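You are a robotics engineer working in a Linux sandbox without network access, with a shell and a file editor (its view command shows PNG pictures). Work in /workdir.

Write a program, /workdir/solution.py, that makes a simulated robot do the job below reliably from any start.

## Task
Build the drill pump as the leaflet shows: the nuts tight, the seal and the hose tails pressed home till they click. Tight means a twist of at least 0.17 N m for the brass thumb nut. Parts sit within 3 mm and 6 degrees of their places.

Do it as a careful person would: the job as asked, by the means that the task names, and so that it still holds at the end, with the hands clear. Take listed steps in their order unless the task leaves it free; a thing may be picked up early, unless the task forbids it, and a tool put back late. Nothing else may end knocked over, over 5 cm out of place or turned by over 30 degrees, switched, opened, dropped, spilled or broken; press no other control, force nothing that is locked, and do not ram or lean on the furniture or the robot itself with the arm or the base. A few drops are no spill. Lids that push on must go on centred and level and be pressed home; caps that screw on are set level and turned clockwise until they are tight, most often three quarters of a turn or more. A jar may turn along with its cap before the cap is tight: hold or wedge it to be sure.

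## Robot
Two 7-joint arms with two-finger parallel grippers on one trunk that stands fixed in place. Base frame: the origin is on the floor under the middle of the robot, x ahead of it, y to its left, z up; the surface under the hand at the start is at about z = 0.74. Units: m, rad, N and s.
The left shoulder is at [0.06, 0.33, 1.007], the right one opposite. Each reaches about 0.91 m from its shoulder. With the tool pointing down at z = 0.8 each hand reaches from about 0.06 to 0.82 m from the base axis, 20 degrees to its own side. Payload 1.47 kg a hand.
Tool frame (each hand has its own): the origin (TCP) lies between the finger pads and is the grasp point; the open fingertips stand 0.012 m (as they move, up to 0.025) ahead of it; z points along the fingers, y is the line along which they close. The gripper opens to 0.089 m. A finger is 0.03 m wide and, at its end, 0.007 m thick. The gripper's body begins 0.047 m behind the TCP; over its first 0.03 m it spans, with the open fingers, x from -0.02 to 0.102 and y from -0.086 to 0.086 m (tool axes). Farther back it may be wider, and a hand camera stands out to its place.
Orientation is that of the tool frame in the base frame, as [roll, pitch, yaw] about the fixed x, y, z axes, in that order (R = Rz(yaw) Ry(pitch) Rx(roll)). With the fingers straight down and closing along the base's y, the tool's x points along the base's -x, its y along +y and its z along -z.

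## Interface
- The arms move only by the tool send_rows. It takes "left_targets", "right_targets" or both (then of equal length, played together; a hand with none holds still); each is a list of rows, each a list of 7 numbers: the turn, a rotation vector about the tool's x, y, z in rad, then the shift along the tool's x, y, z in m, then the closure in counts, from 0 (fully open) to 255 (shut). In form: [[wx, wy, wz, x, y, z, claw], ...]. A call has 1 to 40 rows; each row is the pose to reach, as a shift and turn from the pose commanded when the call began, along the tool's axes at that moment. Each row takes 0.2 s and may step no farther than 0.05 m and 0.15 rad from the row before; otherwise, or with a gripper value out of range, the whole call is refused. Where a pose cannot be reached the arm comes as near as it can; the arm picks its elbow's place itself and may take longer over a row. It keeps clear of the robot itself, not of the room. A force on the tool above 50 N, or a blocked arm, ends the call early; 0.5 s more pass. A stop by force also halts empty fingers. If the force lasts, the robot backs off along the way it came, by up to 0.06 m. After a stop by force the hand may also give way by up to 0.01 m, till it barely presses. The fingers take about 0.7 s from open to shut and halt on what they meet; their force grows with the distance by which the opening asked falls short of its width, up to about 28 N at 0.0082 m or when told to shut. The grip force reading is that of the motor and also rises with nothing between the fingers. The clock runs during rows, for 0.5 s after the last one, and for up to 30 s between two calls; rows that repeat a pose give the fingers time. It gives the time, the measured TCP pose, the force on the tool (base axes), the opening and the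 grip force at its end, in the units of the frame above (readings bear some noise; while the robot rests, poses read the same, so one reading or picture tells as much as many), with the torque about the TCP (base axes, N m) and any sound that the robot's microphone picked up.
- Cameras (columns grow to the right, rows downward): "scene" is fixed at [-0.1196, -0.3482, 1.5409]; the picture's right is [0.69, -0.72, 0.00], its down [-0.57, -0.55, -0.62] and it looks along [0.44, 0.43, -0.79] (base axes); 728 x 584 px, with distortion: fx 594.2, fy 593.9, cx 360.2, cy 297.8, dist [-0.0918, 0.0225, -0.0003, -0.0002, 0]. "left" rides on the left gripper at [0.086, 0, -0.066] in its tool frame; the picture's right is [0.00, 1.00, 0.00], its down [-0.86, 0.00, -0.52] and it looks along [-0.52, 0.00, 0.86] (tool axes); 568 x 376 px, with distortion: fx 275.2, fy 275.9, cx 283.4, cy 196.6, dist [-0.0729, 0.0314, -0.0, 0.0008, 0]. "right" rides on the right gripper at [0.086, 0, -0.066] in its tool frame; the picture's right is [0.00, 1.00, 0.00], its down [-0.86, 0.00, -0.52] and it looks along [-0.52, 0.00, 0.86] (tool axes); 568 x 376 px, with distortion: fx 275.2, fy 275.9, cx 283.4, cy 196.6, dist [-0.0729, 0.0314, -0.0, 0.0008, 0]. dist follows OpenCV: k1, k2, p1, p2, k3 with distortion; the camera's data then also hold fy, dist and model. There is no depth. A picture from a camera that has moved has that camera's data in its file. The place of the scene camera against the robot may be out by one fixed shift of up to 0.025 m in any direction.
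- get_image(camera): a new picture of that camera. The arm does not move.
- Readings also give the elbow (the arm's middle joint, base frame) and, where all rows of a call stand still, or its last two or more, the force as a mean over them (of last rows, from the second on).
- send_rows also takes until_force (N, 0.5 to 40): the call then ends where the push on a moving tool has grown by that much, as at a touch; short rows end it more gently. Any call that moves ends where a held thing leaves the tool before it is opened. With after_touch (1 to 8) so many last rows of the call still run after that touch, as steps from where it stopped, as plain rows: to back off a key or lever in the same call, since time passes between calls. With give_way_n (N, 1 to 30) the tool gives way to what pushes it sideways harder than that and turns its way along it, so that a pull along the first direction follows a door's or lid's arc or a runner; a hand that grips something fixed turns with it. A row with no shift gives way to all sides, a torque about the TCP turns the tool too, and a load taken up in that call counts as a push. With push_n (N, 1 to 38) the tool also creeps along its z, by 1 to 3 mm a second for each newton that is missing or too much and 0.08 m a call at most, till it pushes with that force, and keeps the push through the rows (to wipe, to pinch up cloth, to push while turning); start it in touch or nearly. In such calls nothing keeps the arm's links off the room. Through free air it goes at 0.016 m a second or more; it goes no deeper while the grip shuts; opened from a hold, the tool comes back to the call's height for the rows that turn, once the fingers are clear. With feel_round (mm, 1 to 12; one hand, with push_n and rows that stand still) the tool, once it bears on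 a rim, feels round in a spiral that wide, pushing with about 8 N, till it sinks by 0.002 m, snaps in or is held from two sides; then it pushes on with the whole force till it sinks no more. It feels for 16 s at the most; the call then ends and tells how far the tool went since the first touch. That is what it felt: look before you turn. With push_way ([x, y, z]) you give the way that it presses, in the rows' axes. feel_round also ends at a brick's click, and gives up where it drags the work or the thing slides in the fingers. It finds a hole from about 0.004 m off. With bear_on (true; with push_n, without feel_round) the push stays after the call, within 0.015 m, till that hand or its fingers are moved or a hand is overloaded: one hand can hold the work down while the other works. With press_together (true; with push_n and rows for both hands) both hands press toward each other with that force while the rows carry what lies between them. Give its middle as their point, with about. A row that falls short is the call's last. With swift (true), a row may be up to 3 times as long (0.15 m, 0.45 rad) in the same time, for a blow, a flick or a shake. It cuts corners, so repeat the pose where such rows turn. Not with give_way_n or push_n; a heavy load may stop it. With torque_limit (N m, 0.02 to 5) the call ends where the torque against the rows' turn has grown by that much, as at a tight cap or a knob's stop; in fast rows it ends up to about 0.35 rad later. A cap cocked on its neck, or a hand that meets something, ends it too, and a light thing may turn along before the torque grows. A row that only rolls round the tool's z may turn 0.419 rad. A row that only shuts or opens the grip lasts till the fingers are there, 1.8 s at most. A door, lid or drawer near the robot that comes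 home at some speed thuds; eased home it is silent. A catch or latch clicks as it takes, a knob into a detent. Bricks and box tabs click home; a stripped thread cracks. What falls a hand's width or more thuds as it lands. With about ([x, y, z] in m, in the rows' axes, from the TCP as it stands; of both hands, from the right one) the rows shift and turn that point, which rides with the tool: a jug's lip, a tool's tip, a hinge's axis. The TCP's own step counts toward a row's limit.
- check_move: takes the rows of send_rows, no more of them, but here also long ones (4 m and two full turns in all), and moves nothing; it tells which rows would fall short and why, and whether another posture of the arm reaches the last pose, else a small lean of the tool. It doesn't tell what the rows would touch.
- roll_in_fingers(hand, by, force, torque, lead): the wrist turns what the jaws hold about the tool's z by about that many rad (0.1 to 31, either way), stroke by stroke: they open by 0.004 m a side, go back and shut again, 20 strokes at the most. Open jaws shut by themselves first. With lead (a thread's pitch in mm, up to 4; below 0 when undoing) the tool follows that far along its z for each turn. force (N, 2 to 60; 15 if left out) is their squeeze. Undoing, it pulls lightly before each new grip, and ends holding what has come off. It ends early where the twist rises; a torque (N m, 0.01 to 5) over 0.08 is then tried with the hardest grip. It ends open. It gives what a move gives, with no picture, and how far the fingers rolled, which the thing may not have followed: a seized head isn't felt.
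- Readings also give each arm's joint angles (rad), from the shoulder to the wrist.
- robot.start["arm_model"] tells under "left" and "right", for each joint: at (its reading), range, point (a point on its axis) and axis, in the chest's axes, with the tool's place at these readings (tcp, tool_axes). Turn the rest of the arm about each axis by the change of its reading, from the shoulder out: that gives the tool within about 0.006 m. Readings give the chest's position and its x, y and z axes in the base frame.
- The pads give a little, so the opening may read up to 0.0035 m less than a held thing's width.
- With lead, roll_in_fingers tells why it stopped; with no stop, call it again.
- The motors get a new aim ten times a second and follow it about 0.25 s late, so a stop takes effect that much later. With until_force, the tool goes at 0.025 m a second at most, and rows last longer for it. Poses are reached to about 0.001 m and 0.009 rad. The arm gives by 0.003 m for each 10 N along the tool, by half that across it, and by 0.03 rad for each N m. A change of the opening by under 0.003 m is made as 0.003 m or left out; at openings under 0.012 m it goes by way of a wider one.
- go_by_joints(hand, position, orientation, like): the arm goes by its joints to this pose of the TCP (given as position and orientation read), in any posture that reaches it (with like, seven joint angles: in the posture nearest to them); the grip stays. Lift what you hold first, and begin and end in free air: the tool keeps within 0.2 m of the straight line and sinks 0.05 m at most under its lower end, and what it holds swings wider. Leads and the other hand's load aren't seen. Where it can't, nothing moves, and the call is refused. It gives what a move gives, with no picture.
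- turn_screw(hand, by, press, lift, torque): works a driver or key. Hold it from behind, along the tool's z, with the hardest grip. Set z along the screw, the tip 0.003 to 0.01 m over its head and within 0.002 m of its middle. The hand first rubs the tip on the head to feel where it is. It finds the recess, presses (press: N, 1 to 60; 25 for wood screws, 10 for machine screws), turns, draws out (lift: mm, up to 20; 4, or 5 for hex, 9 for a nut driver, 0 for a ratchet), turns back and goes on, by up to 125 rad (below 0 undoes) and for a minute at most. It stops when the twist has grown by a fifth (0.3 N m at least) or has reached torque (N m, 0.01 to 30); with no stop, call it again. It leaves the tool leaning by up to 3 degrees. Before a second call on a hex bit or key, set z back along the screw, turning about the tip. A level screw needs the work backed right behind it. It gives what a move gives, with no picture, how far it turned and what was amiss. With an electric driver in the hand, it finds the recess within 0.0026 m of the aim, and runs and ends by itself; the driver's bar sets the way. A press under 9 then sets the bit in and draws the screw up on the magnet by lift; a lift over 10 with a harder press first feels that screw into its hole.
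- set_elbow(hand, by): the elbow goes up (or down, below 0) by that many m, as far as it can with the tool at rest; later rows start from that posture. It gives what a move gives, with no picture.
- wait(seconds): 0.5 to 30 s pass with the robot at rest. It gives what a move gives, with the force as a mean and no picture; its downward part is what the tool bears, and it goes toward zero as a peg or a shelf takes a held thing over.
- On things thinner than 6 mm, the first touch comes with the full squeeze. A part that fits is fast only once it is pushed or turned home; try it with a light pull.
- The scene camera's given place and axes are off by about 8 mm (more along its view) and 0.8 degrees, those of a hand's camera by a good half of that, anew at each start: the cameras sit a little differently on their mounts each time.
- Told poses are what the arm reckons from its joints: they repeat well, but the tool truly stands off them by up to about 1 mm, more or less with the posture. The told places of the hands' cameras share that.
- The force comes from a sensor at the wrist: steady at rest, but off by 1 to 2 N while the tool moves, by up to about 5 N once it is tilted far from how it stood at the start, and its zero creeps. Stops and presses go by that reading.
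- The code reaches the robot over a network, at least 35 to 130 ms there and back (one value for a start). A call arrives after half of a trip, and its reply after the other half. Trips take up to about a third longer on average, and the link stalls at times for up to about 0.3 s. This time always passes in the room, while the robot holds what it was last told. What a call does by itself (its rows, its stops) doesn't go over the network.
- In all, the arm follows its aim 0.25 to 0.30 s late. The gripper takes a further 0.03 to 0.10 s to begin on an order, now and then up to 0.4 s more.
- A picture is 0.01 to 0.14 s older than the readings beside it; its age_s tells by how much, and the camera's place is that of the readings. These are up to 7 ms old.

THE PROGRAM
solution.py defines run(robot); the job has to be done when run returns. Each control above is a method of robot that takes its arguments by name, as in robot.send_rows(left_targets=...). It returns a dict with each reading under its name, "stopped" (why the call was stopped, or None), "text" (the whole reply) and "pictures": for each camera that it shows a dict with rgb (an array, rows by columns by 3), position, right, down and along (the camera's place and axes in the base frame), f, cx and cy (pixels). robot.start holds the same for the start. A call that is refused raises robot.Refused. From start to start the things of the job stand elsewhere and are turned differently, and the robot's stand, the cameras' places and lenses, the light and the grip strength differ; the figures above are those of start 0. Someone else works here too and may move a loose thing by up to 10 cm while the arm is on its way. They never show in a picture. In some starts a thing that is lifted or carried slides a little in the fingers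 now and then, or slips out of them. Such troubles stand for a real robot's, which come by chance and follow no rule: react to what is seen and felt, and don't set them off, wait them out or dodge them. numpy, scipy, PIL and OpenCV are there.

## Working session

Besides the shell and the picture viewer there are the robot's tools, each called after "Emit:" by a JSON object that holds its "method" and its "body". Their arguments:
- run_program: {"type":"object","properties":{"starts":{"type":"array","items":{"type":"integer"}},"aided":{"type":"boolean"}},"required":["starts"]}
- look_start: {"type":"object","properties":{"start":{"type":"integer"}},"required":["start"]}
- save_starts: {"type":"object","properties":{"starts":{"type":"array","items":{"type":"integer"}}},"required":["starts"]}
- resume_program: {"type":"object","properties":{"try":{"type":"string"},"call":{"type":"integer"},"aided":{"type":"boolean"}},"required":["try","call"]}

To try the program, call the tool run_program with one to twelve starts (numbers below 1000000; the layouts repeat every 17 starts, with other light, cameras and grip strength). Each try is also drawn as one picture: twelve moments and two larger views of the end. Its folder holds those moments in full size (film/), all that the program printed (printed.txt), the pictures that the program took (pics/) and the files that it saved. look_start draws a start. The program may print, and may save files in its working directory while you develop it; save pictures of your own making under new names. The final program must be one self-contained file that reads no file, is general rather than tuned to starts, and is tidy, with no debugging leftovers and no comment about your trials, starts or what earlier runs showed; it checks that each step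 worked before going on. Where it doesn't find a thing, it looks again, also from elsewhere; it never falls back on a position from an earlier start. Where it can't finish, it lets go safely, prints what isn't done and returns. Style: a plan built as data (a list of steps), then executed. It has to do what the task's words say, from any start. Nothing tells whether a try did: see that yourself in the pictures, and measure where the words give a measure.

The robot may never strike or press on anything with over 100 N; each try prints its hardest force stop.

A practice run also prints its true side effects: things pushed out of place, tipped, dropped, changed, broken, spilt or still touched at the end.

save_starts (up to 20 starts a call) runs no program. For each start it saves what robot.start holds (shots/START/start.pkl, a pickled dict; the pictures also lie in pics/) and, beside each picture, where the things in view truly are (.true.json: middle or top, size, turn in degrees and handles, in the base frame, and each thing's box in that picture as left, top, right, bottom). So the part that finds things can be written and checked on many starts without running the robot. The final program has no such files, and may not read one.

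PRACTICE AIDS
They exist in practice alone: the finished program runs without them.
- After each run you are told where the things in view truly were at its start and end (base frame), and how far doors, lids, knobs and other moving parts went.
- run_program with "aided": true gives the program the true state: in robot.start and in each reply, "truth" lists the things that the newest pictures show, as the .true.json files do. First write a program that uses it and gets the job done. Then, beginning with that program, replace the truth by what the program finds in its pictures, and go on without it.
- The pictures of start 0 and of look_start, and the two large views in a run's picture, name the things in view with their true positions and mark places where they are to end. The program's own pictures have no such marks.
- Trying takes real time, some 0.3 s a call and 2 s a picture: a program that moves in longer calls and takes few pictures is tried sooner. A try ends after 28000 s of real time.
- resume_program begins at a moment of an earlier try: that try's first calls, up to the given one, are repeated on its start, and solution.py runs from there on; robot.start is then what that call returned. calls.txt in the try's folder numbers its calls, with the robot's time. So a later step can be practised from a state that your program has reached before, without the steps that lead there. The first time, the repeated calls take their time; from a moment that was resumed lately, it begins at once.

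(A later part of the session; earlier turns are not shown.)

```bash
cd /workdir && cat src/00_head.py src/10_shapes.py src/20_vision.py
```

```text
"""Builds the drill pump: rotor, vanes, gasket, cover, nuts, seal, hose tails.

Lengths are in mm, poses are 4 x 4 matrices in the base frame.  Things are found
by fitting the outlines of their models to the pictures of the hand cameras.
"""
from collections import namedtuple
from contextlib import suppress
from functools import cached_property, lru_cache
from itertools import islice, product
from operator import attrgetter

import cv2
import numpy as np
from numpy.linalg import inv, norm
from scipy import ndimage
from scipy.spatial.transform import Rotation

X, Y, Z = np.eye(3)


class Trouble(Exception):
    """Something did not work, but may at another try."""


class NoWay(Trouble):
    """An arm cannot get to a pose."""


# ---------------------------------------------------------------- poses

def frame(rotation=np.eye(3), position=(0, 0, 0)):
    pose = np.eye(4)
    pose[:3, :3], pose[:3, 3] = rotation, position
    return pose


def shift(x=0.0, y=0.0, z=0.0):
    return frame(position=(x, y, z))


def rotation_by(vector):
    return Rotation.from_rotvec(vector).as_matrix()


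def rotation_vector(matrix):
    return Rotation.from_matrix(matrix[..., :3, :3]).as_rotvec()


def turn(axis, degrees):
    return frame(rotation_by(axis * np.radians(degrees)))


def about(point, motion):
    """A motion about the origin, made about a point instead."""
    return shift(*point) @ motion @ shift(*-np.array(point))


def squared_up(matrix):
    """The rotation nearest to a matrix of rounded readings."""
    return Rotation.from_matrix(np.array(matrix)).as_matrix()


def placed(pose, points):
    """Points of a pose's own frame in the outer frame; takes a stack of poses too."""
    return points @ np.swapaxes(pose[..., :3, :3], -1, -2) + pose[..., None, :3, 3]


def unit(vectors):
    return vectors / (norm(vectors, axis=-1, keepdims=True) + 1e-12)


def polar(radius, degrees):
    return radius * np.cos(np.radians(degrees)), radius * np.sin(np.radians(degrees))


def angle_between(a, b):
    return np.degrees(np.arccos(np.clip(np.sum(a * b, axis=-1), -1, 1)))


def swing(a, b):
    """The shortest rotation vector that takes direction a to direction b."""
    return unit(np.cross(a, b)) * np.radians(angle_between(a, b))


def pointing(yaw, lean=0.0):
    """The tool pointing down, its camera towards the robot at yaw 0 and lowered by a lean above 0."""
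    return turn(Z, yaw) @ turn(Y, 180 - lean)


# ---------------------------------------------------------------- shapes

Solid = namedtuple("Solid", "centre half is_round bore bore_at bevel")


def post(radius, z0, z1, at=(0, 0), bore=0.0, bore_at=None, bevel=0.0):
    return Solid((*at, (z0 + z1) / 2), (radius, radius, (z1 - z0) / 2), True, bore, bore_at or at, bevel)


def block(x0, x1, y0, y1, z0, z1, bore=0.0, bore_at=None, bevel=0.0):
    """A box; its bevel rounds the upright corners."""
    centre = ((x0 + x1) / 2, (y0 + y1) / 2, (z0 + z1) / 2)
    return Solid(centre, (abs(x1 - x0) / 2, abs(y1 - y0) / 2, abs(z1 - z0) / 2), False, bore,
                 bore_at or centre[:2], bevel)


def ring(radius, z, at=(0, 0)):
    """Points of a level circle, each followed by its direction."""
    count = int(max(12, min(2.5 * radius, 30 + radius)))
    c, s = polar(1.0, (np.arange(count) + 0.5) * 360 / count)
    return np.stack([at[0] + radius * c, at[1] + radius * s, z + 0 * c, -s, c, 0 * c], 1)


def stretch(a, b, trim=0.0):
    """Points of a straight edge, each followed by its direction."""
    a, way = np.array(a, float), np.subtract(b, a)
    length = norm(way) - 2 * trim
    count = int(max(1, min(length / 2.5, 15 + length / 15)))
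    along = trim + length * (np.arange(count) + 0.5) / count
    return np.hstack([a + along[:, None] * unit(way), np.tile(unit(way), (count, 1))])


def solid_edges(solid):
    (x, y, z), (a, b, c) = solid.centre, solid.half
    corners = [(x - a, y - b), (x + a, y - b), (x + a, y + b), (x - a, y + b)]
    edges = []
    for level in (z - c, z + c):
        if solid.is_round:
            edges.append(ring(a - solid.bevel, level, (x, y)))
        else:
            edges += [stretch((*p, level), (*q, level), solid.bevel)
                      for p, q in zip(corners, corners[1:] + corners[:1])]
        if solid.bore:
            edges.append(ring(solid.bore, level, solid.bore_at))
    if not solid.is_round and not solid.bevel and c > 4:
        edges += [stretch((*p, z - c), (*p, z + c)) for p in corners]
    edges = np.vstack(edges)
    return edges[norm(edges[:, :2] - solid.bore_at, axis=1) > solid.bore - 0.1]


def solid_corners(solid):
    """Points whose hull is the solid."""
    if solid.is_round:
        outline = np.transpose(polar(1.0, np.arange(0, 360, 15)))
    else:
        outline = list(product((-1, 1), repeat=2))
    return np.array([(*p, z) for p in outline for z in (-1, 1)]) * solid.half + solid.centre


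def solid_core(solid):
    """Points well inside the solid's material."""
    if solid.is_round:
        return ring((solid.half[0] + solid.bore) / 2, solid.centre[2], solid.centre[:2])[::2, :3]
    return np.array(list(product((-0.6, 0, 0.6), repeat=3))) * solid.half + solid.centre


def skin(solids, spacing):
    """Points all over the solids' faces."""
    points = []
    for solid in solids:
        grid = np.array(list(product(*[np.linspace(-1, 1, 2 + int(2 * half / spacing)) for half in solid.half])))
        grid = grid[abs(grid).max(1) == 1]
        if solid.is_round:
            grid[:, :2] /= np.maximum(1, norm(grid[:, :2], axis=1, keepdims=True))
        points.append(grid * solid.half + solid.centre)
    return np.vstack(points)


def slab_span(start, way, half):
    """Where rays enter and leave the space between two faces."""
    way = np.where(abs(way) < 1e-9, 1e-9, way)
    return -start / way - half / abs(way), -start / way + half / abs(way)


def circle_span(start, way, radius):
    """Where rays enter and leave an upright cylinder; a miss leaves before it enters."""
    speed = np.sum(way ** 2, -1) + 1e-12
    middle = -np.sum(start * way, -1) / speed
    square = middle ** 2 - (np.sum(start ** 2, -1) - radius ** 2) / speed
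    half = np.sign(square) * np.sqrt(abs(square))
    return middle - half, middle + half


class Shape:
    """Cylinders and boxes along z, with the edges that a picture of them shows."""

    def __init__(self, solids, marks=()):
        self.solids = solids
        self.centre, self.half, self.is_round, self.bore, self.bore_at, _ = map(np.array, zip(*solids))
        self.hulls = [solid_corners(solid) for solid in solids]
        self.corners = np.vstack(self.hulls)
        self.middle = (self.corners.min(0) + self.corners.max(0)) / 2
        self.radius = norm(self.corners - self.middle, axis=1).max()
        self.core = np.vstack([solid_core(solid) for solid in solids])
        edges = [solid_edges(solid) for solid in solids]
        self.edges = np.vstack([own[~np.delete(self.holds(own[:, :3], 0.3), k, 1).any(1)]
                                for k, own in enumerate(edges)] + list(marks))

    def holds(self, points, margin):
        """For each point and each solid: whether the point lies within the margin of it."""
        local = points[..., None, :] - self.centre
        inside = (abs(local) < self.half + margin).all(-1)
        inside &= ~self.is_round | (norm(local[..., :2], axis=-1) < self.half[:, 0] + margin)
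        return inside & (norm(points[..., None, :2] - self.bore_at, axis=-1) > self.bore - max(margin, 1e-6))

    def outline(self, eye):
        """The edges, and the flanks of the cylinders as seen from the eye."""
        flanks = []
        for (x, y, z), (radius, _, height) in zip(self.centre[self.is_round], self.half[self.is_round]):
            distance = np.hypot(eye[0] - x, eye[1] - y)
            if height > 2 and distance > 1.3 * radius:
                bearing = np.degrees(np.arctan2(eye[1] - y, eye[0] - x))
                for side in (-1, 1):
                    dx, dy = polar(radius, bearing + side * np.degrees(np.arccos(radius / distance)))
                    flanks.append(stretch((x + dx, y + dy, z - height), (x + dx, y + dy, z + height), 0.7))
        return np.vstack([self.edges] + flanks)

    def hides(self, eye, points, margin):
        """Whether the shape, grown by the margin, stands between the eye and each point."""
        start, way = eye - self.centre, (points - eye)[:, None]
        enter, leave = slab_span(start, way, self.half + margin)
        first, last = circle_span(start[:, :2], way[..., :2], self.half[:, 0] + margin)
        enter = np.maximum(enter.max(-1), np.where(self.is_round, first, 0).clip(0))
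        leave = np.minimum(leave.min(-1), np.where(self.is_round, last, 1).clip(None, 1))
        first, last = circle_span(eye[:2] - self.bore_at, way[..., :2], self.bore - margin)
        return ((enter < leave) & ~((self.bore > 0) & (first <= enter) & (leave <= last))).any(1)


STUDS = [polar(46, bearing) for bearing in (0, 120, 240)]
ROTOR_SEAT = shift(z=7)
VANE_SEATS = [turn(Z, 90 * k) @ shift(radius, 0, 16) for k, radius in enumerate((19.1, 19.8, 19.8, 19.8))]
PORTS = [(0, 76), (0, -76)]
RACK = [shift(-100, y) for y in (115, 160, 205, 250)]        # the slots of the vanes' rack, on the board
TABLE, RAILS = -12.0, 10.0          # the tops of the table and of the gasket's rails, from the board's
THREAD = 6.0                        # how far a nut is screwed down

BODY = Shape([block(-58, 60, -95, 95, 0, 5.3, bevel=11), post(43, 5.3, 14, bore=5.2),
              post(43, 14, 40, bore=32, bore_at=(-3, 0))]
             + [post(11, 5.3, 40, at) for at in STUDS] + [post(3, 40, 64, at, bevel=1) for at in STUDS]
             + [post(15, 5.3, 40, at, bore=7.15) for at in PORTS]
             + [block(-15, 15, y / 2, y, 5.3, 40, bore=7.15, bore_at=(0, y), bevel=0.1) for _, y in PORTS],
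             [ring(3.4, 5.3, at) for at in product((-44, 46), (-80, 80))])
BOARD = Shape([block(-165, 165, -290, 290, TABLE, 0, bevel=8), block(-41, 11, 124, 176, 0, 12, bore=5.2, bevel=3),
               block(-120, -80, 95, 270, 0, 9, bevel=3)]
              + [block(-48, -12, y - 18, y + 18, 0, 14, bore=7.75, bevel=3) for y in (-150, -230)]
              + [block(30, 140, y - 4, y + 4, 0, RAILS, bevel=1) for y in (-185, -225)])
ROTOR = Shape([post(5, 0, 7, bevel=1), post(28, 7, 33), post(5, 33, 79, bevel=1.3)],
              [stretch(*placed(turn(Z, bearing), np.array([(10, y, 33), (27, y, 33)])))
               for bearing in (0, 90, 180, 270) for y in (-3.3, 3.3)])
VANE = Shape([block(-8.7, 8.7, -2.5, 2.5, 0, 23.7)])
GASKET = Shape([post(43, 0, 3, bore=35)] + [post(11, 0, 3, at, bore=3.5) for at in STUDS])
COVER = Shape([post(43, 0, 7, bore=5.85), post(13.5, 7, 22, bore=5.85)]
              + [post(11, 0, 7, at, bore=3.5) for at in STUDS])
NUT = Shape([post(7, 0, 7, bore=3.3, bevel=0.3), post(11.8, 7, 18, bore=3.3, bevel=0.3)])
SEAL = Shape([post(17.2, 0, 7, bore=13.5), post(17.2, 7, 13, bore=6.1)])
TAIL = Shape([post(6.8, 0.2, 12, bevel=0.3), post(12.2, 12, 24, bevel=0.3), post(6.9, 24, 45, bore=4, bevel=0.3),
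              post(6.35, 45, 50, bore=4, bevel=0.3)])

# The room beyond the board's ends that is left to the tub and the shirts.
SURROUNDINGS = Shape([block(-92, 280, 323, 600, TABLE, 74), block(-70, 280, 350, 600, TABLE, 135),
                      block(-175, 280, -600, -318, TABLE, 60)])
SHOULDER = Shape([post(100, -400, 400)])

HAND = [block(-22, 22, -52, 52, -77, -47), block(-37, 37, -52, 52, -150, -77), block(-55, -37, -30, 30, -118, -80),
        block(66, 108, -21, 21, -100, -58), block(37, 87, -15, 15, -125, -85), post(45, -210, -150)]
WIDEST = 88.9
CAMERA = np.array([86.4, 0, -66.4])         # a hand's camera and its line of sight, in the tool's frame
SIGHT = np.array([-0.5173, 0, 0.8558])


def leaflets(foot, slope):
    """The room that is left to the leaflets, which lean back from a line behind the board."""
    return Shape([block(foot + slope * z, 700, -600, 600, TABLE, TABLE + 1.3 * z + 5)
                  for z in (0, 5, 11, 19, 29, 42, 59, 81, 110, 148, 197)])


def fingertips(opening):
    """How far the fingertips stand ahead of the TCP."""
    return np.sqrt(55 ** 2 - (opening / 2 - 9) ** 2) - 30.04


@lru_cache(maxsize=None)
def fingers(opening):
    tip, face = fingertips(opening), opening / 2
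    links = [(15, 0, 7, 0, 39), (13, 0, 13, 10, 52), (7, 8, 30, 45, 68), (7, 25, 50, 60, 85)]
    return Shape([block(-x, x, side * (face + y0), side * (face + y1), tip - z1, tip - z0)
                  for x, y0, y1, z0, z1 in links for side in (-1, 1)])


@lru_cache(maxsize=None)
def gripper_points(narrow, wide):
    """Close-set points on the fingers' ends and wide-set ones on the rest, between two openings."""
    both = fingers(narrow).solids, fingers(wide).solids
    return (skin([solid for solids in both for solid in solids[:4]], 5.5),
            skin([solid for solids in both for solid in solids[4:]] + HAND, 13))


class Thing:
    """A shape at a pose."""

    def __init__(self, shape, pose):
        self.shape, self.pose = shape, pose

    @property
    def middle(self):
        return placed(self.pose, self.shape.middle[None])[0]

    def hides(self, eye, points, margin):
        local = placed(inv(self.pose), np.vstack([eye, points]))
        rays, towards = unit(local[1:] - local[0]), self.shape.middle - local[0]
        near = norm(np.cross(rays, towards), axis=1) < self.shape.radius + margin
        hidden = np.zeros(len(points), bool)
        if near.any():
            hidden[near] = self.shape.hides(local[0], local[1:][near], margin)
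        return hidden


# ---------------------------------------------------------------- pictures

class View:
    """A picture of a hand's camera, taken at rest."""

    def __init__(self, picture, arm):
        self.arm, self.picture = arm, picture
        axes = squared_up([picture["right"], picture["down"], picture["along"]]).T
        self.told = frame(axes, 1000 * np.array(picture["position"]))
        self.image = cv2.GaussianBlur(picture["rgb"].astype(np.float32), (0, 0), 0.6)
        self.fingers = Thing(fingers(round(arm.width)), arm.pose)
        self.mount = np.eye(4)          # what the arm was off by in this posture
        self.clear = self.beside([self.fingers])

    @property
    def pose(self):
        return self.told @ self.arm.mount @ self.mount

    def lens(self, local):
        """Pixels of points given in the camera's frame."""
        picture = self.picture
        k1, k2, p1, p2, k3 = picture["dist"]
        x, y = np.clip(local[:, :2] / np.maximum(local[:, 2:], 1), -1.5, 1.5).T
        r = x * x + y * y
        gain = 1 + r * (k1 + r * (k2 + r * k3))
        return np.stack([picture["f"] * (x * gain + 2 * p1 * x * y + p2 * (r + 2 * x * x)) + picture["cx"],
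                         picture["fy"] * (y * gain + p1 * (r + 2 * y * y) + 2 * p2 * x * y) + picture["cy"]], 1)

    def pixels(self, points):
        return self.lens(placed(inv(self.pose), points))

    def at(self, image, pixels):
        """An image's values at the pixels; those outside it read its border."""
        return image[np.clip(np.rint(pixels[..., 1]).astype(int), 0, image.shape[0] - 1),
                     np.clip(np.rint(pixels[..., 0]).astype(int), 0, image.shape[1] - 1)]

    def beside(self, things):
        """An image that is true away from the things and from the picture's border."""
        mask = np.zeros(self.image.shape[:2], np.uint8)
        mask[2:-2, 2:-2] = 1
        for thing in things:
            for hull in thing.shape.hulls:
                cv2.fillConvexPoly(mask, cv2.convexHull(self.pixels(placed(thing.pose, hull)).astype(np.int32)), 0)
        return cv2.erode(mask, np.ones((7, 7), np.uint8)) > 0

    def shows(self, points, others=()):
        """Whether each point is in the picture, with neither the fingers nor other things in front of it."""
        shown = self.at(self.clear, self.pixels(points))
        for thing in others:
            shown[shown] = ~thing.hides(self.pose[:3, 3], points[shown], -0.4)
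        return shown

    def coloured(self, colour):
        """An image of how well each pixel has a colour (0 to 1)."""
        return colour(*np.moveaxis(self.image * self.arm.white_balance.astype(np.float32) + 4, 2, 0))

    def share(self, colour, points):
        """How well the picture has a colour at the points."""
        return self.at(self.coloured(colour), self.pixels(points)).sum() / max(1, len(points))

    @cached_property
    def grain(self):
        """An image of complex numbers: the edges' strength (up to 1) at twice the angle of their normal."""
        slope = cv2.Sobel(self.image, -1, 1, 0) / 8 + 1j * cv2.Sobel(self.image, -1, 0, 1) / 8
        return ndimage.gaussian_filter(np.sum(slope ** 2, 2) / (np.sum(abs(slope) ** 2, 2) + 60), 1.0)

    def outline(self, thing, others):
        """A thing's edge points that should show here: in its frame, as pixels, and the edges' normals."""
        eye = (inv(thing.pose) @ self.pose)[:3, 3]
        edges = thing.shape.outline(eye)
        edges = edges[~thing.shape.hides(eye, edges[:, :3], -0.3)]
        edges = edges[self.shows(placed(thing.pose, edges[:, :3]), others)]
        pixels = self.pixels(placed(thing.pose, edges[:, :3]))
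        along = unit(self.pixels(placed(thing.pose, edges[:, :3] + 0.1 * edges[:, 3:])) - pixels)
        return edges[:, :3], pixels, along[:, ::-1] * (-1, 1)

    def nearest_edges(self, pixels, normals, reach):
        """How far along each normal the likeliest edge lies, and how clear it is (0 to 1)."""
        if not len(pixels):
            return np.zeros(0), np.zeros(0)
        steps = np.arange(-reach - 1, reach + 1.01, 0.5)
        spots = pixels[:, None] + steps[:, None] * normals[:, None]
        aside = (normals[:, ::-1] * (-1, 1))[:, None]
        profile = sum(cv2.remap(self.image, (spots + k * aside).astype(np.float32), None, cv2.INTER_CUBIC)
                      for k in (-1, 0, 1)) / 3
        slope, steps = norm(profile[:, 2:] - profile[:, :-2], axis=2), steps[2:-2]
        before, here, after = slope[:, :-2], slope[:, 1:-1], slope[:, 2:]
        peaks = here * ((here >= before) & (here >= after))
        best = np.arange(len(pixels)), np.argmax(np.sqrt(peaks) * np.exp(-0.5 * (steps / reach) ** 2), 1)
        bend = np.minimum(before[best] - 2 * here[best] + after[best], -1e-6)
        offsets = steps[best[1]] + 0.25 * np.clip((before[best] - after[best]) / bend, -2, 2)
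        return offsets, np.clip(peaks[best] / 6 - 0.5, 0, 1)


def moved_by(thing, step, axes):
    """The thing's pose after a shift and a turn about its middle, both given along the axes."""
    middle = thing.middle
    return frame(rotation_by(axes @ step[3:]), middle + axes @ step[:3]) @ shift(*-middle) @ thing.pose


def slack(level=20.0, upward=20.0, tilt=30.0, spin=30.0):
    """How far a fit may doubt a pose: shifts in mm and turns in degrees."""
    return np.r_[level, level, upward, np.radians([tilt, tilt, spin])]


def fit(things, views, others, reaches, doubt, axes=np.eye(3), cameras=(), camera_doubt=slack(6, 6, 1, 1)):
    """Moves the things, and the mounts of some arms or views, until the outlines lie on the pictures' edges."""
    doubt = np.r_[np.tile(doubt, len(things)), np.tile(camera_doubt, len(cameras))]
    total = np.zeros(len(doubt))
    for reach in reaches:
        slopes, offsets, clarity = [], [], []
        for (k, thing), view in product(enumerate(things), views):
            points, pixels, normals = view.outline(thing, [t for t in others if t is not thing])
            found = view.nearest_edges(pixels, normals, reach)
            points = placed(thing.pose, points)
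            local = placed(inv(view.pose), points)
            by_local = np.stack([np.sum((view.lens(local + 0.1 * axis) - pixels) * normals, 1) / 0.1
                                 for axis in np.eye(3)], 1)
            by_base = by_local @ view.pose[:3, :3].T
            rows = np.zeros((len(points), len(total) // 6, 6))
            rows[:, k] = np.hstack([by_base @ axes, np.cross(points - thing.middle, by_base) @ axes])
            for place, camera in enumerate(cameras, len(things)):
                if camera in (view, view.arm):
                    rows[:, place] = -np.hstack([by_local, np.cross(local, by_local)])
            slopes.append(rows.reshape(len(points), len(total)))
            offsets.append(found[0])
            clarity.append(found[1])
        slopes, offsets, clarity = map(np.concatenate, (slopes, offsets, clarity))
        step = np.zeros(len(total))
        for scale in np.array([4, 2, 1, 1, 1]) * max(0.3, reach / 6):
            weighted = slopes.T * clarity / (1 + ((offsets - slopes @ step) / scale) ** 2)
            step = np.linalg.solve(weighted @ slopes + np.diag(doubt ** -2), weighted @ offsets - total / doubt ** 2)
        total += step
        for thing, own in zip(things, step.reshape(-1, 6)):
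            thing.pose = moved_by(thing, own, axes)
        for camera, own in zip(cameras, step.reshape(-1, 6)[len(things):]):
            camera.mount = camera.mount @ frame(rotation_by(own[3:]), own[:3])


def agreement(thing, views, others):
    """The share of a thing's outline that the pictures bear out; lines that run one way only count for half."""
    ways = np.array(polar(1.0, np.arange(0, 180, 22.5)))
    borne = count = 0
    for view in views:
        _, pixels, normals = view.outline(thing, [t for t in others if t is not thing])
        offsets, clarity = view.nearest_edges(pixels, normals, 1.5)
        weights = (normals @ ways) ** 4
        shares = clarity / (1 + (offsets / 0.8) ** 4) @ weights / (weights.sum(0) + 0.5)
        borne, count = borne + len(pixels) * (shares.mean() + shares.min()) / 2, count + len(pixels)
    return borne / (count + 10)


def ramp(value, low, high):
    return np.clip((value - low) / (high - low), 0, 1)


def blue(r, g, b):
    return ramp(b / r, 1.02, 1.25)


def green(r, g, b):
    return ramp(g / np.maximum(r, b), 1.1, 1.3)


def red(r, g, b):
    return ramp(r / g, 1.5, 1.9) * ramp(b / g, 0.55, 0.75)


def brass(r, g, b):
    return np.maximum(ramp(b / g, 0.62, 0.42), ramp(g, 190, 230) * ramp(b / g, 0.95, 0.85)) * ramp(r / g, 0.8, 0.9)


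def dark(r, g, b):
    return np.maximum(ramp(b / r, 0.75, 0.9) * ramp(g, 125, 85), ramp(g, 55, 35)) * ramp(b / r, 1.5, 1.3)


def grey(r, g, b):
    return ramp(b / r, 0.5, 0.7) * ramp(b, 12, 24)


def pale(r, g, b):
    return ramp(b / r, 0.85, 0.97) * ramp(b / r, 1.3, 1.15) * ramp(g, 120, 190)


BOARD_COLOUR = np.array([135.0, 105.0, 85.0])


def attitudes(tilts, spins=(0,)):
    """Ways for a thing to lie: every tilt towards all sides, with every spin about its own axis."""
    found = []
    for tilt in tilts:
        bearings = np.linspace(0, 360, 1 + int(22 * np.sin(np.radians(tilt))), endpoint=False)
        found += [turn(Z, bearing) @ turn(Y, tilt) @ turn(Z, spin) for bearing in bearings for spin in spins]
    return found


def likely_places(kind, views, alike, grid):
    """The points of a grid (heights, rows, columns) that show the kind's colour, those in a patch of its size first."""
    points = grid.reshape(-1, 3)
    votes, count = 0, 0.5
    for view in views:
        shown = view.shows(points)
        votes = votes + shown * view.at(view.coloured(kind.colour) * view.beside(alike), view.pixels(points))
        count = count + shown
    share = (votes / count).reshape(grid.shape[:3])
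    cells = kind.shape.radius / norm(grid[0, 0, 1] - grid[0, 0, 0])
    inner, outer = (ndimage.gaussian_filter(share, (0, size, size), mode="nearest").ravel()
                    for size in (cells / 2.5, cells))
    patch = np.where(inner > 0.05, inner - 1.3 * outer, -1)
    while patch.max() > -1:
        place = points[patch.argmax()]
        patch[norm(points[:, :2] - place[:2], axis=1) < 1.1 * kind.shape.radius] = -1
        yield place


def resting(shape, attitude):
    """The pose of a shape that lies so on the plane z = 0, its middle over the origin."""
    corners, middle = placed(attitude, shape.corners), placed(attitude, shape.middle[None])[0]
    return shift(-middle[0], -middle[1], -corners[:, 2].min()) @ attitude


def lattice(span, step, heights=(0,)):
    steps = np.arange(-span, span + step / 2, step)
    return np.array(list(product(steps, steps, heights)))


def search(kind, views, others, poses, moves, doubt, axes=np.eye(3)):
    """Tries each pose with each move and fits the likeliest few; gives the best pose and its merit (0 to 1)."""
    middle = Thing(kind.shape, poses[0]).middle
    core = kind.shape.core[::1 + len(kind.shape.core) // 30]
    cues = [(view, cv2.blur(view.coloured(kind.colour), (3, 3)),
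             view.pixels(middle + moves)[:, None] - view.pixels(middle[None])) for view in views]
    guesses = []
    for pose in poses:
        score = np.zeros(len(moves))
        for view, colour, slides in cues:
            _, pixels, normals = view.outline(Thing(kind.shape, pose), [])
            every = slice(None, None, 1 + len(pixels) // 120)
            wanted = (normals[every, 0] - 1j * normals[every, 1]) ** 2
            score += (view.at(view.grain, pixels[every] + slides) @ wanted).real / (len(wanted) + 10)
            score += 0.4 * view.at(colour, view.pixels(placed(pose, core)) + slides).mean(1)
        guesses.append((score.max(), shift(*moves[score.argmax()]) @ pose))
    best, merit = None, -1.0
    for rank, (_, pose) in enumerate(sorted(guesses, key=lambda guess: -guess[0])[:20]):
        if rank > 3 and not 0.3 < merit < 0.62:         # clearly there, or clearly not
            break
        thing = Thing(kind.shape, pose)
        fit([thing], views, others, (4, 3, 2, 1.5), doubt, axes)
        points = placed(thing.pose, core)
        hue = np.concatenate([view.at(colour, view.pixels(points[view.shows(points, others)]))
                              for view, colour, _ in cues])
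        own = agreement(thing, views, others) * min(1, 0.4 + hue.sum() / (len(hue) + 1))
        if own > merit:
            best, merit = thing.pose, own
    return best, merit
```

```bash
cd /workdir && cat src/30_arm.py src/40_parts.py
```

```text
# ---------------------------------------------------------------- arms

class Chain:
    """The joint model of one arm.  Its third joint is kept at zero, with the elbow up."""

    FREE = [0, 1, 3, 4, 5]

    def __init__(self, start, hand):
        model, chest = start["arm_model"][hand], np.array(start["chest position"])
        self.rest, self.limits = np.array(model["at"]), np.array(model["range"])
        self.points = 1000 * (np.array(model["point"]) + chest)
        self.axes = unit(np.array(model["axis"]))
        self.tool = frame(squared_up(model["tool_axes"]).T, 1000 * (np.array(model["tcp"]) + chest))
        self.shoulder = self.points[0]

    def forward(self, angles):
        """Tool poses, and the joints' places and axes, for a stack of postures."""
        rotation, offset = np.eye(3), np.zeros((len(angles), 3))
        points, axes = [], []
        for point, axis, change in zip(self.points, self.axes, (angles - self.rest).T):
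            points.append(rotation @ point + offset)
            rotation = rotation @ rotation_by(change[:, None] * axis)
            axes.append(rotation @ axis)
            offset = points[-1] - rotation @ point
        moved = np.tile(np.eye(4), (len(angles), 1, 1))
        moved[:, :3, :3], moved[:, :3, 3] = rotation, offset
        return moved @ self.tool, np.stack(points, 1), np.stack(axes, 1)

    def solve(self, poses):
        """Postures for a stack of tool poses, and their room to the joint limits (below 0: out of reach)."""
        angles = np.tile([0, 0, 0, 2.0, 0, 1.15, 0], (len(poses), 1))
        wrist = poses[:, :3, 3] - 150 * poses[:, :3, 2] - self.shoulder
        angles[:, 0] = self.axes[0, 2] * np.arctan2(wrist[:, 1], wrist[:, 0])
        for _ in range(16):
            tool, points, axes = self.forward(angles)
            error = np.hstack([poses[:, :3, 3] - tool[:, :3, 3], 300 * (poses[:, :3, 2] - tool[:, :3, 2])])
            slopes = np.concatenate([np.cross(axes, tool[:, None, :3, 3] - points),
                                     300 * np.cross(axes, tool[:, None, :3, 2])], 2)[:, self.FREE]
            step = np.linalg.solve(slopes @ slopes.transpose(0, 2, 1) + 50 * np.eye(5),
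                                   slopes @ error[..., None])[..., 0]
            angles[:, self.FREE] += step / np.maximum(1, 2 * abs(step).max(1, keepdims=True))
        angles[:, 6] = np.sum(axes[:, 6] * rotation_vector(poses @ inv(tool)), 1)
        room = np.minimum(angles - self.limits[:, 0], self.limits[:, 1] - angles).min(1)
        return angles, np.where(norm(error, axis=1) < 2, room, -1)


class Arm:
    """One arm with its gripper and camera.  Its rows start from the pose last read."""

    ROW_SHIFT, ROW_TURN = 35.0, 0.13

    def __init__(self, robot, hand):
        self.robot, self.hand = robot, hand
        self.side = 1 if hand == "left" else -1
        self.chain = Chain(robot.start, hand)
        self.mount = np.eye(4)          # the camera's true pose in its told frame
        self.white_balance = np.ones(3)
        self.clicks = 0
        self.read(robot.start)
        self.opening = WIDEST

    def read(self, reply):
        self.reply = reply
        self.pose = frame(Rotation.from_euler("xyz", reply[self.hand + "_orientation"]).as_matrix(),
                          1000 * np.array(reply[self.hand + "_position"]))
        self.width = 1000 * reply[self.hand + "_gripper_width"]
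        self.clicks += any(word in str(reply.get("heard")) for word in ("snap", "click"))

    def call(self, control, **arguments):
        try:
            self.read(control(**arguments))
        except self.robot.Refused as refusal:
            raise Trouble(f"the {self.hand} arm was refused: {refusal}") from refusal

    def look(self):
        return View(self.robot.get_image(camera=self.hand)["pictures"][self.hand], self)

    def rows(self, *waypoints, stride=ROW_SHIFT):
        """Poses, a row apart, along the straight ways from the first waypoint to the last."""
        rows = []
        for start, end in zip(waypoints, waypoints[1:]):
            way, spin = end[:3, 3] - start[:3, 3], rotation_vector(inv(start) @ end)
            count = int(max(norm(way) / stride, norm(spin) / self.ROW_TURN)) + 1
            rows += [frame(start[:3, :3] @ rotation_by(spin * share), start[:3, 3] + way * share)
                     for share in np.arange(1, count + 1) / count]
        return rows

    def targets(self, poses):
        steps = inv(self.pose) @ np.array(poses)
        turns = rotation_vector(steps)
        for before, after in zip(turns, turns[1:]):
            if norm(after - before) > np.pi:        # on past half a turn
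                after -= 2 * np.pi * unit(after)
        claw = int(np.clip(round((WIDEST - self.opening) / 0.3486), 0, 255))
        return {self.hand + "_targets": [row + [claw] for row in np.hstack([turns, steps[:, :3, 3] / 1000]).tolist()]}

    def reaches(self, poses):
        """Whether the robot expects to get through the poses."""
        some = [poses[k] for k in np.unique(np.linspace(0, len(poses) - 1, 40).round().astype(int))]
        try:
            return "every row" in self.robot.check_move(**self.targets(some))["text"]
        except self.robot.Refused:
            return True

    def follow(self, poses, **options):
        """Plays the poses as rows; tells whether it got to the last one."""
        while poses:
            turned = norm(rotation_vector(inv(self.pose) @ np.array(poses[:40])), axis=1)
            count = np.argmax(np.r_[turned, np.pi] > 2.8)
            part, poses = poses[:count], poses[count:]
            self.call(self.robot.send_rows, **self.targets(part), **options)
            if self.reply["stopped"] or norm(self.pose[:3, 3] - part[-1][:3, 3]) > 12:
                return False
        return True

    def travel(self, rows):
        """Goes through free air and comes to rest."""
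        if not self.follow(rows + rows[-1:] * 2):
            raise Trouble(f"the {self.hand} arm did not get through: {self.reply['stopped'] or 'out of reach'}")

    def go(self, pose):
        """Goes a short way, to within half a millimetre."""
        for _ in range(3):
            error = inv(pose) @ self.pose
            if norm(error[:3, 3]) > 0.4 or norm(rotation_vector(error)) > 0.006:
                self.travel(self.rows(self.pose, pose))

    def go_over(self, pose):
        self.go(shift(z=self.pose[2, 3] - pose[2, 3]) @ pose)

    def rise(self, height):
        """Goes straight up to a height, also after a call that ends early."""
        goal = shift(z=height - self.pose[2, 3]) @ self.pose
        for _ in range(2):
            if self.pose[2, 3] < height - 5:
                self.follow(self.rows(self.pose, goal, goal, stride=15))

    def feel(self, pose, force, stride=5.0):
        """Goes slowly straight to a pose; tells whether it got there without meeting the force."""
        return self.follow(self.rows(self.pose, pose, stride=stride), until_force=force)

    def bear_down(self, **options):
        """Pushes straight down with 8 N for a moment."""
        self.follow([self.pose] * 4, push_n=8, push_way=(-Z @ self.pose[:3, :3]).tolist(), **options)

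    def set_opening(self, opening):
        if opening != self.opening:
            self.opening = opening
            self.follow([self.pose])

    def roll(self, torque):
        """Screws down what is between the fingers; tells whether the twist rose to the torque."""
        for _ in range(5):
            self.call(self.robot.roll_in_fingers, hand=self.hand, by=31, force=15, torque=torque, lead=1)
            self.opening = self.width
            if "rose to the torque" in self.reply["text"]:
                return True
            if self.reply["stopped"]:
                break
        return False

    def swing_to(self, pose):
        """Goes by its joints, from high up to a pose high up."""
        angles, _ = self.chain.solve(pose[None])
        self.call(self.robot.go_by_joints, hand=self.hand, position=(pose[:3, 3] / 1000).tolist(),
                  orientation=Rotation.from_matrix(pose[:3, :3]).as_euler("xyz").tolist(), like=angles[0].tolist())
        if self.reply["stopped"] or norm(self.pose[:3, 3] - pose[:3, 3]) > 12:
            raise Trouble(f"the {self.hand} arm did not get through: {self.reply['stopped']}")


# ---------------------------------------------------------------- parts

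ROUND = 24                          # the number of spins that are tried with a round part
LEANS, ALL_ROUND = range(-135, 136, 15), range(-165, 181, 15)
SIDES = (0, -6, 6, -11, 11)


class Hold:
    """Grips on one place of a part: a line along its z, from low to high, that lies between the pads.

    On a thin part the fingertips go deeper by up to a dip, until they touch what it lies on.
    """

    def __init__(self, width, low, high, point, yaws=(0,), leans=LEANS, sides=SIDES, dip=0.0, price=0.0,
                 axes=np.eye(4)):
        self.width, self.opening, self.dip = width, width + 8, dip
        self.line = placed(axes, np.linspace((*point[:2], low), (*point[:2], high), 21))
        self.ways = [(axes @ shift(*point) @ pointing(yaw, lean) @ shift(-side, 0, depth - fingertips(width)),
                      price + 0.5 * (lean / 45) ** 2 + abs(side) / 15)
                     for yaw, lean, side, depth in product(yaws, leans, sides, (0, 3, 6, 10))]

    def grips(self, shape, alikes):
        """Tool poses in the part's frame (ways, turns that leave the part alike), and each way's cost."""
        tip, length = fingertips(self.width), norm(self.line[-1] - self.line[0])
        ends, _ = gripper_points(self.width + 4, self.opening)
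        poses, costs = [], []
        for pose, cost in self.ways:
            x, _, z = placed(inv(pose), self.line).T
            past = max(0, 3 - self.dip) * abs(x[-1] - x[0]) / length        # the tips have to pass the widest place
            contact = length * np.mean((abs(x) < 15) & (z < tip + 0.01 - past) & (z > tip - 35))
            if contact > min(5.0, 0.4 * length) and not shape.holds(placed(pose, ends), 0.8).any():
                poses.append(alikes @ pose)
                costs.append(cost + 1.5 * min(length, 20) / contact)
        return np.array(poses), np.array(costs)


def end_to_end(length, radius):
    """The hold on both faces of a round part that lies on its side."""
    return Hold(length, -radius, radius, (0, 0, 0), [0, 180], [0], price=2, axes=shift(z=length / 2) @ turn(X, 90))


class Kind:
    """A kind of part: how it looks and may lie, how it is gripped, and how it goes into its seat.

    It is alike after 1 / folds of a turn.  Entry is its height over the seat when it meets the
    last rim on its way down, and release the height from which it is left to sink.
    """

    def __init__(self, name, count, shape, colour, folds, lies, holds=(), entry=0.0, release=1.0, rests=(),
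                 is_reversible=False):
        self.name, self.count, self.shape, self.colour, self.folds = name, count, shape, colour, folds
        self.entry, self.release = entry, release
        self.lies = [resting(shape, attitude) for attitude in lies]
        self.rests = [np.eye(4)] + [resting(shape, turn(Z, yaw) @ attitude)
                                    for attitude in rests for yaw in range(-135, 136, 45)]
        ends = [np.eye(4)] + [about(shape.middle, turn(X, 180))] * is_reversible
        self.alikes = np.array([turn(Z, 360 * k / folds) @ end for end in ends for k in range(folds)])
        self.grips = {hold: hold.grips(shape, self.alikes) for hold in holds}

    def nearest_alike(self, pose, other):
        """The pose, turned as near to another as the symmetry allows."""
        if self.folds == ROUND:
            return pose @ turn(Z, np.degrees(rotation_vector(inv(pose) @ other)[2]))
        return min(pose @ self.alikes, key=lambda alike: norm(alike[:3, :3] - other[:3, :3]))


class Part(Thing):
    def __init__(self, kind, pose):
        super().__init__(kind.shape, pose)
        self.kind, self.merit = kind, 0.0


BODY_KIND = Kind("pump body", 1, BODY, blue, 1, attitudes([0], range(0, 360, 6)))
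ROTOR_KIND = Kind("rotor", 1, ROTOR, brass, 4, attitudes([0, 18, 38], [0, 30, 60]) + attitudes([90, 117, 132]),
                  [Hold(10.0, 35, 78, (0, 0, 55), range(0, 90, 15), range(-60, 61, 15), [0]),
                   Hold(56.0, 7, 33, (0, 0, 20), range(0, 90, 15), sides=[0], price=3)],
                  entry=7, rests=[turn(Y, 38)])
VANE_KIND = Kind("vane", 4, VANE, dark, 2,
                 [turn(Z, yaw) @ side for yaw in range(0, 180, 15) for side in (np.eye(4), turn(X, 90), turn(Y, 90))],
                 [Hold(5.0, 0, 24, (0, 0, 20), sides=[-3]),
                  Hold(5.0, 0, 24, (5, 0, 12), leans=range(-135, -44, 15), sides=[-14, 0, 14], price=3),
                  Hold(17.5, 0, 24, (0, 2.5, 18.7), [90, 270], sides=[-11, 0, 11], dip=6),
                  Hold(23.5, -9, 9, (0, 2.5, 0), [270], range(-15, 121, 15), [-14, -7, 0, 7, 14], dip=6,
                       axes=shift(z=12) @ turn(Y, 90))],
                 entry=24, release=12, rests=[turn(X, 90), turn(Y, 90)], is_reversible=True)
GASKET_KIND = Kind("gasket", 1, GASKET, red, 3,
                   attitudes([0], range(0, 120, 8)) + attitudes([12], range(0, 120, 20)),
                   [Hold(10.6, 0, 3, (-37.3, 0, 1.5), [90, 270], [0], [0], dip=5)], entry=24, release=5)
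COVER_KIND = Kind("cover", 1, COVER, pale, 3,
                  attitudes([0], range(0, 120, 8)) + attitudes([13], range(0, 120, 20)),
                  [Hold(27.0, 7, 22, (0, 0, 15), range(0, 120, 15), range(-30, 31, 15), [0])], entry=21)
NUT_KIND = Kind("thumb nut", 3, NUT, brass, ROUND, attitudes([0, 33, 90, 180]),
                [Hold(24.0, 7, 18, (0, 0, 12.5), leans=ALL_ROUND), end_to_end(18.0, 7)],
                entry=8, rests=[turn(Y, 90), turn(Y, 110)])
SEAL_KIND = Kind("seal", 1, SEAL, dark, ROUND, attitudes([0, 33, 90, 180]),
                 [Hold(34.0, 0, 13, (0, 0, 8), leans=ALL_ROUND)], entry=7, rests=[turn(Y, 90)])
TAIL_KIND = Kind("hose tail", 2, TAIL, green, ROUND, attitudes([0, 15, 30, 90, 103]),
                 [Hold(13.4, 25, 50, (0, 0, 39)), Hold(24.6, 12, 25, (0, 0, 18.5), price=5), end_to_end(50.0, 6)],
                 entry=10, rests=[turn(Y, 90)])
KINDS = [ROTOR_KIND, COVER_KIND, GASKET_KIND, SEAL_KIND, TAIL_KIND, NUT_KIND, VANE_KIND]
```

```bash
cd /workdir && cat src/50_scene.py
```

```text
# ---------------------------------------------------------------- the scene

SURE, PLAUSIBLE = 0.55, 0.35        # merits of a fit


class Relief:
    """The height of whatever stands on the table, seen from straight above."""

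    CORNER, SIZE = np.array([-100, -700]), np.array([1000, 1400])

    def __init__(self, things, table):
        self.hulls = sorted((placed(thing.pose, hull) for thing in things for hull in thing.shape.hulls),
                            key=lambda hull: hull[:, 2].max())
        self.table, self.maps = table, {}

    def heights(self, points, margin):
        """The greatest height within the margin of each point."""
        if margin not in self.maps:
            self.maps[margin] = np.full(self.SIZE[::-1], self.table, np.float32)
            for hull in self.hulls:
                outline = cv2.convexHull(np.rint(hull[:, :2] - self.CORNER).astype(np.int32))
                cv2.fillConvexPoly(self.maps[margin], outline, hull[:, 2].max())
                cv2.polylines(self.maps[margin], [outline], True, hull[:, 2].max(), max(1, 2 * margin))
        cells = np.clip(points[..., :2] - self.CORNER + 0.5, 0, self.SIZE - 1).astype(int)
        return self.maps[margin][cells[..., 1], cells[..., 0]]

    def lack(self, poses, points, margin):
        """How far each pose has to rise for its points to be over everything within the margin."""
        if poses.ndim > 2 and len(poses) > 200:
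            return np.concatenate([self.lack(half, points, margin) for half in np.array_split(poses, 2)])
        points = placed(poses, points)
        return (self.heights(points, margin) - points[..., 2]).max(-1)


def upright(thing, pose):
    """The pose without its tilt; the thing's middle stays."""
    return about(Thing(thing.shape, pose).middle, frame(rotation_by(swing(pose[:3, 2], Z)))) @ pose


def volume(middle, x_span, y_span, heights, step):
    """A grid of points about a middle: heights, rows, columns."""
    axes = heights, np.arange(-y_span, y_span + 1, step), np.arange(-x_span, x_span + 1, step)
    return middle + np.stack(np.meshgrid(*axes, indexing="ij")[::-1], -1)


class Scene:
    """Where the board, the pump body and the parts are thought to be."""

    def __init__(self, arms):
        self.arms = arms
        self.shoulders = [Thing(SHOULDER, shift(*arm.chain.shoulder)) for arm in arms]
        self.board = self.body = self.surroundings = None
        self.loose, self.fitted = [], []
        self.rotor_turn = 0.0           # degrees, in the body
        self.leaflets = leaflets(272, 0.36)

    @property
    def level(self):
        return self.board.pose[2, 3]

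    def things(self, but=None):
        things = [self.board, self.body, self.surroundings] + self.loose + self.fitted
        return [thing for thing in things if thing is not but]

    def relief(self, but=None):
        return Relief(self.things(but) + self.shoulders + [Thing(self.leaflets, self.board.pose)], self.level + TABLE)

    def showing(self, views, thing, others=None):
        """The nearest few views that have a thing in sight."""
        points = placed(thing.pose, thing.shape.corners[::5])
        views = [view for view in views if view.shows(points, others or self.things(but=thing)).mean() > 0.3]
        return sorted(views, key=lambda view: norm(view.pose[:3, 3] - thing.middle))[:4]

    def find_body(self, views, level):
        """Searches the table for the pump body; gives its pose or None."""
        grid = volume((500, 0, level), 300, 350, [20], 5)
        for x, y, _ in islice(likely_places(BODY_KIND, views, [], grid), 8):
            poses = [shift(x, y, level) @ pose for pose in BODY_KIND.lies]
            pose, merit = search(BODY_KIND, views[:3], self.fitted, poses, lattice(36, 3), slack(10, 10, 1, 10))
            if merit > 0.45:
                return upright(Thing(BODY, pose), shift(z=level - pose[2, 3]) @ pose)
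        return None

    def set_up(self, body_pose):
        """Starts from the body and the board that it stands on."""
        self.body, self.board = Part(BODY_KIND, body_pose), Thing(BOARD, body_pose @ shift(-35))
        self.surroundings = Thing(SURROUNDINGS, self.board.pose)

    def calibrate(self, views):
        """Fits the body, the board and the cameras' mounts together; tells whether that worked."""
        pair = [self.body, self.board]
        fit(pair, views, pair, (24, 20, 16, 12, 10, 8, 6, 4, 3, 2, 1.5, 1.5), slack(20, 5, 1, 5), cameras=self.arms)
        if min(agreement(thing, views, pair) for thing in pair) < 0.45:
            return False
        level = (self.body.pose[2, 3] + self.board.pose[2, 3]) / 2
        for thing in pair:
            thing.pose = upright(thing, shift(z=level - thing.pose[2, 3]) @ thing.pose)
        self.surroundings.pose = self.board.pose
        points = placed(self.board.pose, volume(0, 150, 270, [0], 15).reshape(-1, 3))
        for arm in self.arms:
            colours = [view.at(view.image, view.pixels(points[view.shows(points, pair)]))
                       for view in views if view.arm is arm]
            arm.white_balance = BOARD_COLOUR / np.median(np.vstack(colours), 0)
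        return True

    def fit_board(self, view):
        fit([self.board], [view], self.things(), (4, 3, 2, 1.5), slack(1, 0.01, 0.01, 0.1))

    def move_body(self, pose):
        change = pose @ inv(self.body.pose)
        for part in [self.body] + self.fitted:
            part.pose = change @ part.pose

    def slot_of(self, part, pose):
        """The slot of the rack in which a vane of this pose stands, or None."""
        return next((slot for slot in self.board.pose @ RACK if part.kind is VANE_KIND
                     and norm(slot[:3, 3] - pose[:3, 3]) < 5 and angle_between(pose[:3, 2], Z) < 12), None)

    def supports(self):
        return Relief([self.board, self.body] + self.fitted, self.level + TABLE)

    def settled(self, part):
        """The part's pose without the slight tilt or the slight gap to its support that a fit leaves."""
        kind, pose = part.kind, part.pose
        if kind is VANE_KIND and pose[2, 2] < -0.5:
            pose = pose @ kind.alikes[-1]
        for axis in pose[:3, :3].T if kind is VANE_KIND else [pose[:3, 2]]:
            if abs(axis[2]) > np.cos(3.2 / max(18, part.shape.radius)):
                pose = about(part.middle, frame(rotation_by(swing(axis, np.sign(axis[2]) * Z)))) @ pose
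        slot = self.slot_of(part, pose)
        if slot is not None:
            return kind.nearest_alike(slot, pose)
        floors = np.r_[self.level + np.array([TABLE, 0, RAILS]), self.supports().heights(part.middle, 0)]
        gap = min(floors - placed(pose, part.shape.corners)[:, 2].min(), key=abs)
        return shift(z=gap * (abs(gap) < 4)) @ pose

    def confirm(self, part, views, held=(), least=PLAUSIBLE):
        """Fits a part anew near its pose; tells whether it is still there."""
        start = self.settled(part)
        tilt = 0.1 if abs(start[2, :3]).max() > 0.9999 else 3
        pose, part.merit = start, 0.0
        for span, spins in ((2, range(-1, 2)), (8, range(-9, 10, 3))):
            poses = [about(part.middle, turn(Z, spin)) @ start for spin in spins]
            if part.merit < 0.62:
                found = search(part.kind, views, self.things(but=part) + list(held), poses, lattice(span, 1),
                               slack(3, 0.5, tilt, 3))
                pose, part.merit = max((pose, part.merit), found, key=lambda result: result[1])
        if part.merit < least:
            return False
        if part is self.body:
            self.move_body(pose)
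        else:
            part.pose = self.settled(Part(part.kind, pose))
        return True

    def fit_rotor(self, views, held=()):
        """Measures how far the rotor has turned in the body."""
        rotor, seat = self.fitted[0], self.body.pose @ ROTOR_SEAT
        poses = [seat @ turn(Z, self.rotor_turn + spin) for spin in range(-42, 43, 3)]
        pose, _ = search(ROTOR_KIND, views, self.things(but=rotor) + list(held), poses, lattice(1, 1),
                         slack(1, 0.1, 0.1, 3))
        self.rotor_turn = np.degrees(rotation_vector(inv(seat) @ pose)[2])
        rotor.pose = seat @ turn(Z, self.rotor_turn)

    def fitted_at(self, kind, seat):
        return next((part for part in self.fitted
                     if part.kind is kind and norm(part.pose[:2, 3] - seat[:2, 3]) < 8), None)

    def check_seat(self, kind, seat, views):
        """Notes whether the pictures show a part down in its seat, and gives it if so."""
        self.fitted = [part for part in self.fitted if part is not self.fitted_at(kind, seat)]
        part = Part(kind, seat)
        if kind is VANE_KIND:       # down in its slot it has a grey top, and does not hide the rotor behind it
            top, behind = (placed(seat, stretch(*ends)[:, :3]) for ends in (((-6, 0, 24), (7, 0, 24)),
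                                                                            ((-12.3, -3, 24), (-12.3, 3, 24))))
            votes = [view.share(grey, top) > 0.5 and view.share(grey, behind) < 0.5 for view in views
                     if view.shows(np.vstack([top, behind]), self.things()).all()]
            is_seated = sum(votes) > 0.4 * len(votes)
        else:
            heights = np.arange(-THREAD - 1 if kind is NUT_KIND else -2, kind.entry + 8)
            views = self.showing(views, part) or views[:1]
            pose, merit = search(kind, views, self.things(), [seat], lattice(0, 1, heights), slack(0.4, 2, 2, 1))
            height, core = pose[2, 3] - seat[2, 3], placed(pose, kind.shape.core)
            hue = max(view.share(kind.colour, core[view.shows(core, self.things())]) for view in views)
            is_seated = merit > 0.25 and hue > 0.15 and height < 2.8 and angle_between(pose[:3, 2], Z) < 5
            if kind is COVER_KIND:      # its outline is that of the gasket, which it has to hide
                is_seated &= max(view.share(red, placed(shift(z=-1.5) @ seat, GASKET.core)) for view in views) < 0.1
            part.pose = shift(z=height if height < -1.5 and kind is NUT_KIND else 0) @ seat
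        if is_seated:
            self.loose = [other for other in self.loose if self.is_new(other, [part])]
            self.fitted.append(part)
        return part if is_seated else None

    def missing(self, kind):
        return kind.count - sum(part.kind is kind for part in self.loose + self.fitted)

    @staticmethod
    def is_new(part, known):
        return all(norm(part.middle - other.middle) > 10 for other in known)

    def neighbours(self, part):
        """The loose parts that leave a finger no room beside a part."""
        return [other for other in self.loose if other is not part
                and norm(other.middle - part.middle) < other.shape.radius + part.shape.radius + 20]

    def is_covered(self, part):
        """Whether a part would lie under a loose one, as a shadow does."""
        core = placed(part.pose, part.shape.core)
        return any(other.hides(part.middle + 500 * Z, core, 1).mean() > 0.2 for other in self.loose)

    def locate(self, kind, spot, views, others, span):
        """The best fit of a part about a spot, however it lies and on whatever."""
        supports = self.supports()
        heights = supports.heights(spot + lattice(span + 8, 4), 0)
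        floors = np.arange(min(heights.min(), self.level), heights.max() + 2, 4)
        part = Part(kind, shift(*spot[:2], np.median(heights)))
        views = self.showing(views, part, others)
        if views:
            poses = [shift(*spot[:2], floors.mean()) @ pose for pose in kind.lies]
            part.pose, part.merit = search(kind, views, others, poses, lattice(span, 2, floors - floors.mean()),
                                           slack(10, 5, 15, 15))
        if kind.folds != ROUND and part.merit > 0.2:
            poses = [part.pose @ turn(Z, spin) for spin in range(0, 360 // kind.folds, 5)]
            part.pose, part.merit = search(kind, views, others, poses, lattice(2, 1), slack(5, 5, 10, 5))
        part.pose = self.settled(part)
        return part

    def look_closely(self, part, view, doubt_tilt=False):
        """Fits a loose part to a picture from near by; tells whether it is there, or close to there."""
        is_there = self.confirm(part, [view], least=0.15 if part.kind is VANE_KIND else PLAUSIBLE)
        if (doubt_tilt or part.merit < SURE) and self.slot_of(part, part.pose) is None:
            other = self.locate(part.kind, part.middle, [view], self.things(but=part), 24)
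            known = set(self.loose + self.fitted) - {part}
            if other.merit > max(PLAUSIBLE, part.merit + 0.05) and self.is_new(other, known):
                part.pose, part.merit = part.kind.nearest_alike(other.pose, part.pose), other.merit
                return True
        return is_there

    def find(self, kind, views, tries, region, least):
        """Searches a region about the board for the parts of a kind that are not accounted for."""
        missing = self.missing(kind)
        alike = [part for part in self.loose + self.fitted if part.kind.colour is kind.colour]
        found = []
        for spot in islice(likely_places(kind, views, alike, placed(self.board.pose, region)), tries if missing else 0):
            part = self.locate(kind, spot, views, self.things(), max(12, 0.65 * kind.shape.radius))
            if part.merit > least and self.is_new(part, found + alike) and not self.is_covered(part):
                found.append(part)
            if sum(part.merit > SURE for part in found) >= missing:
                break
        self.loose += sorted(found, key=lambda part: -part.merit)[:missing]

    def find_in_slot(self, vane, views, is_in_rack):
        """Looks for a vane that sticks out of a slot of the rack or the rotor, upright or cocked."""
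        near, lowest = self.showing(views, vane), vane.middle[2] - 2
        if near and self.missing(VANE_KIND) and self.is_new(vane, self.loose):
            poses = [vane.pose @ about(VANE.middle, turn(Y, tilt)) for tilt in range(-90, 90, 12)]
            if is_in_rack:
                self.confirm(vane, near)
            if vane.merit < SURE:
                pose, merit = search(VANE_KIND, near, self.things(), poses, lattice(6, 1.5, range(0, 9, 2)),
                                     slack(3, 3, 8, 2))
                if merit > max(SURE - 0.1, vane.merit + 0.05):
                    vane.pose, vane.merit = pose, merit
            if vane.merit > PLAUSIBLE and (is_in_rack or vane.middle[2] > lowest):
                self.loose.append(vane)

    def find_pump(self, views):
        """Brings the body's pose up to date, and sets new views right by it and the board."""
        near = self.showing(views, self.body)
        if near and not self.confirm(self.body, near):
            pose = self.find_body(near, self.level)
            if pose is not None:
                self.move_body(pose)
        for view in views:
            fit([self.body, self.board], [view], self.things(), (5, 4, 3, 2, 1.5), slack(*[1e-4] * 4),
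                cameras=[view], camera_doubt=slack(0.7, 0.7, 0.1, 0.1))

    def take_stock(self, views, tries):
        """Brings the loose parts up to date."""
        for part in list(self.loose):
            near = self.showing(views, part)
            if near and not (part.merit > SURE and self.confirm(part, near)):
                self.loose.remove(part)
        for slot in self.board.pose @ RACK:
            self.find_in_slot(Part(VANE_KIND, slot), views, is_in_rack=True)
        for seat in self.fitted[0].pose @ inv(ROTOR_SEAT) @ VANE_SEATS if self.fitted else ():
            if not self.fitted_at(VANE_KIND, seat):
                self.find_in_slot(Part(VANE_KIND, shift(z=15) @ seat), views, is_in_rack=False)
        for kind in KINDS:
            self.find(kind, views, tries, volume((40, 0, 0), 240, 330, [-5, 8, 30, 55], 3), PLAUSIBLE)
        for kind in KINDS:          # among the leaflets' pictures of the parts, only a good fit counts
            self.find(kind, views, tries // 2, volume((310, 0, 0), 45, 330, [0], 3), SURE - 0.07)
        for part in self.loose:     # the leaflets stand behind even a part that has rolled far
            x, _, z = placed(inv(self.board.pose) @ part.pose, part.shape.corners).T
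            if x.max() > 265:
                self.leaflets = leaflets(max(272, (x - 0.7 * (z - TABLE)).max() + 3), 0.7)
```

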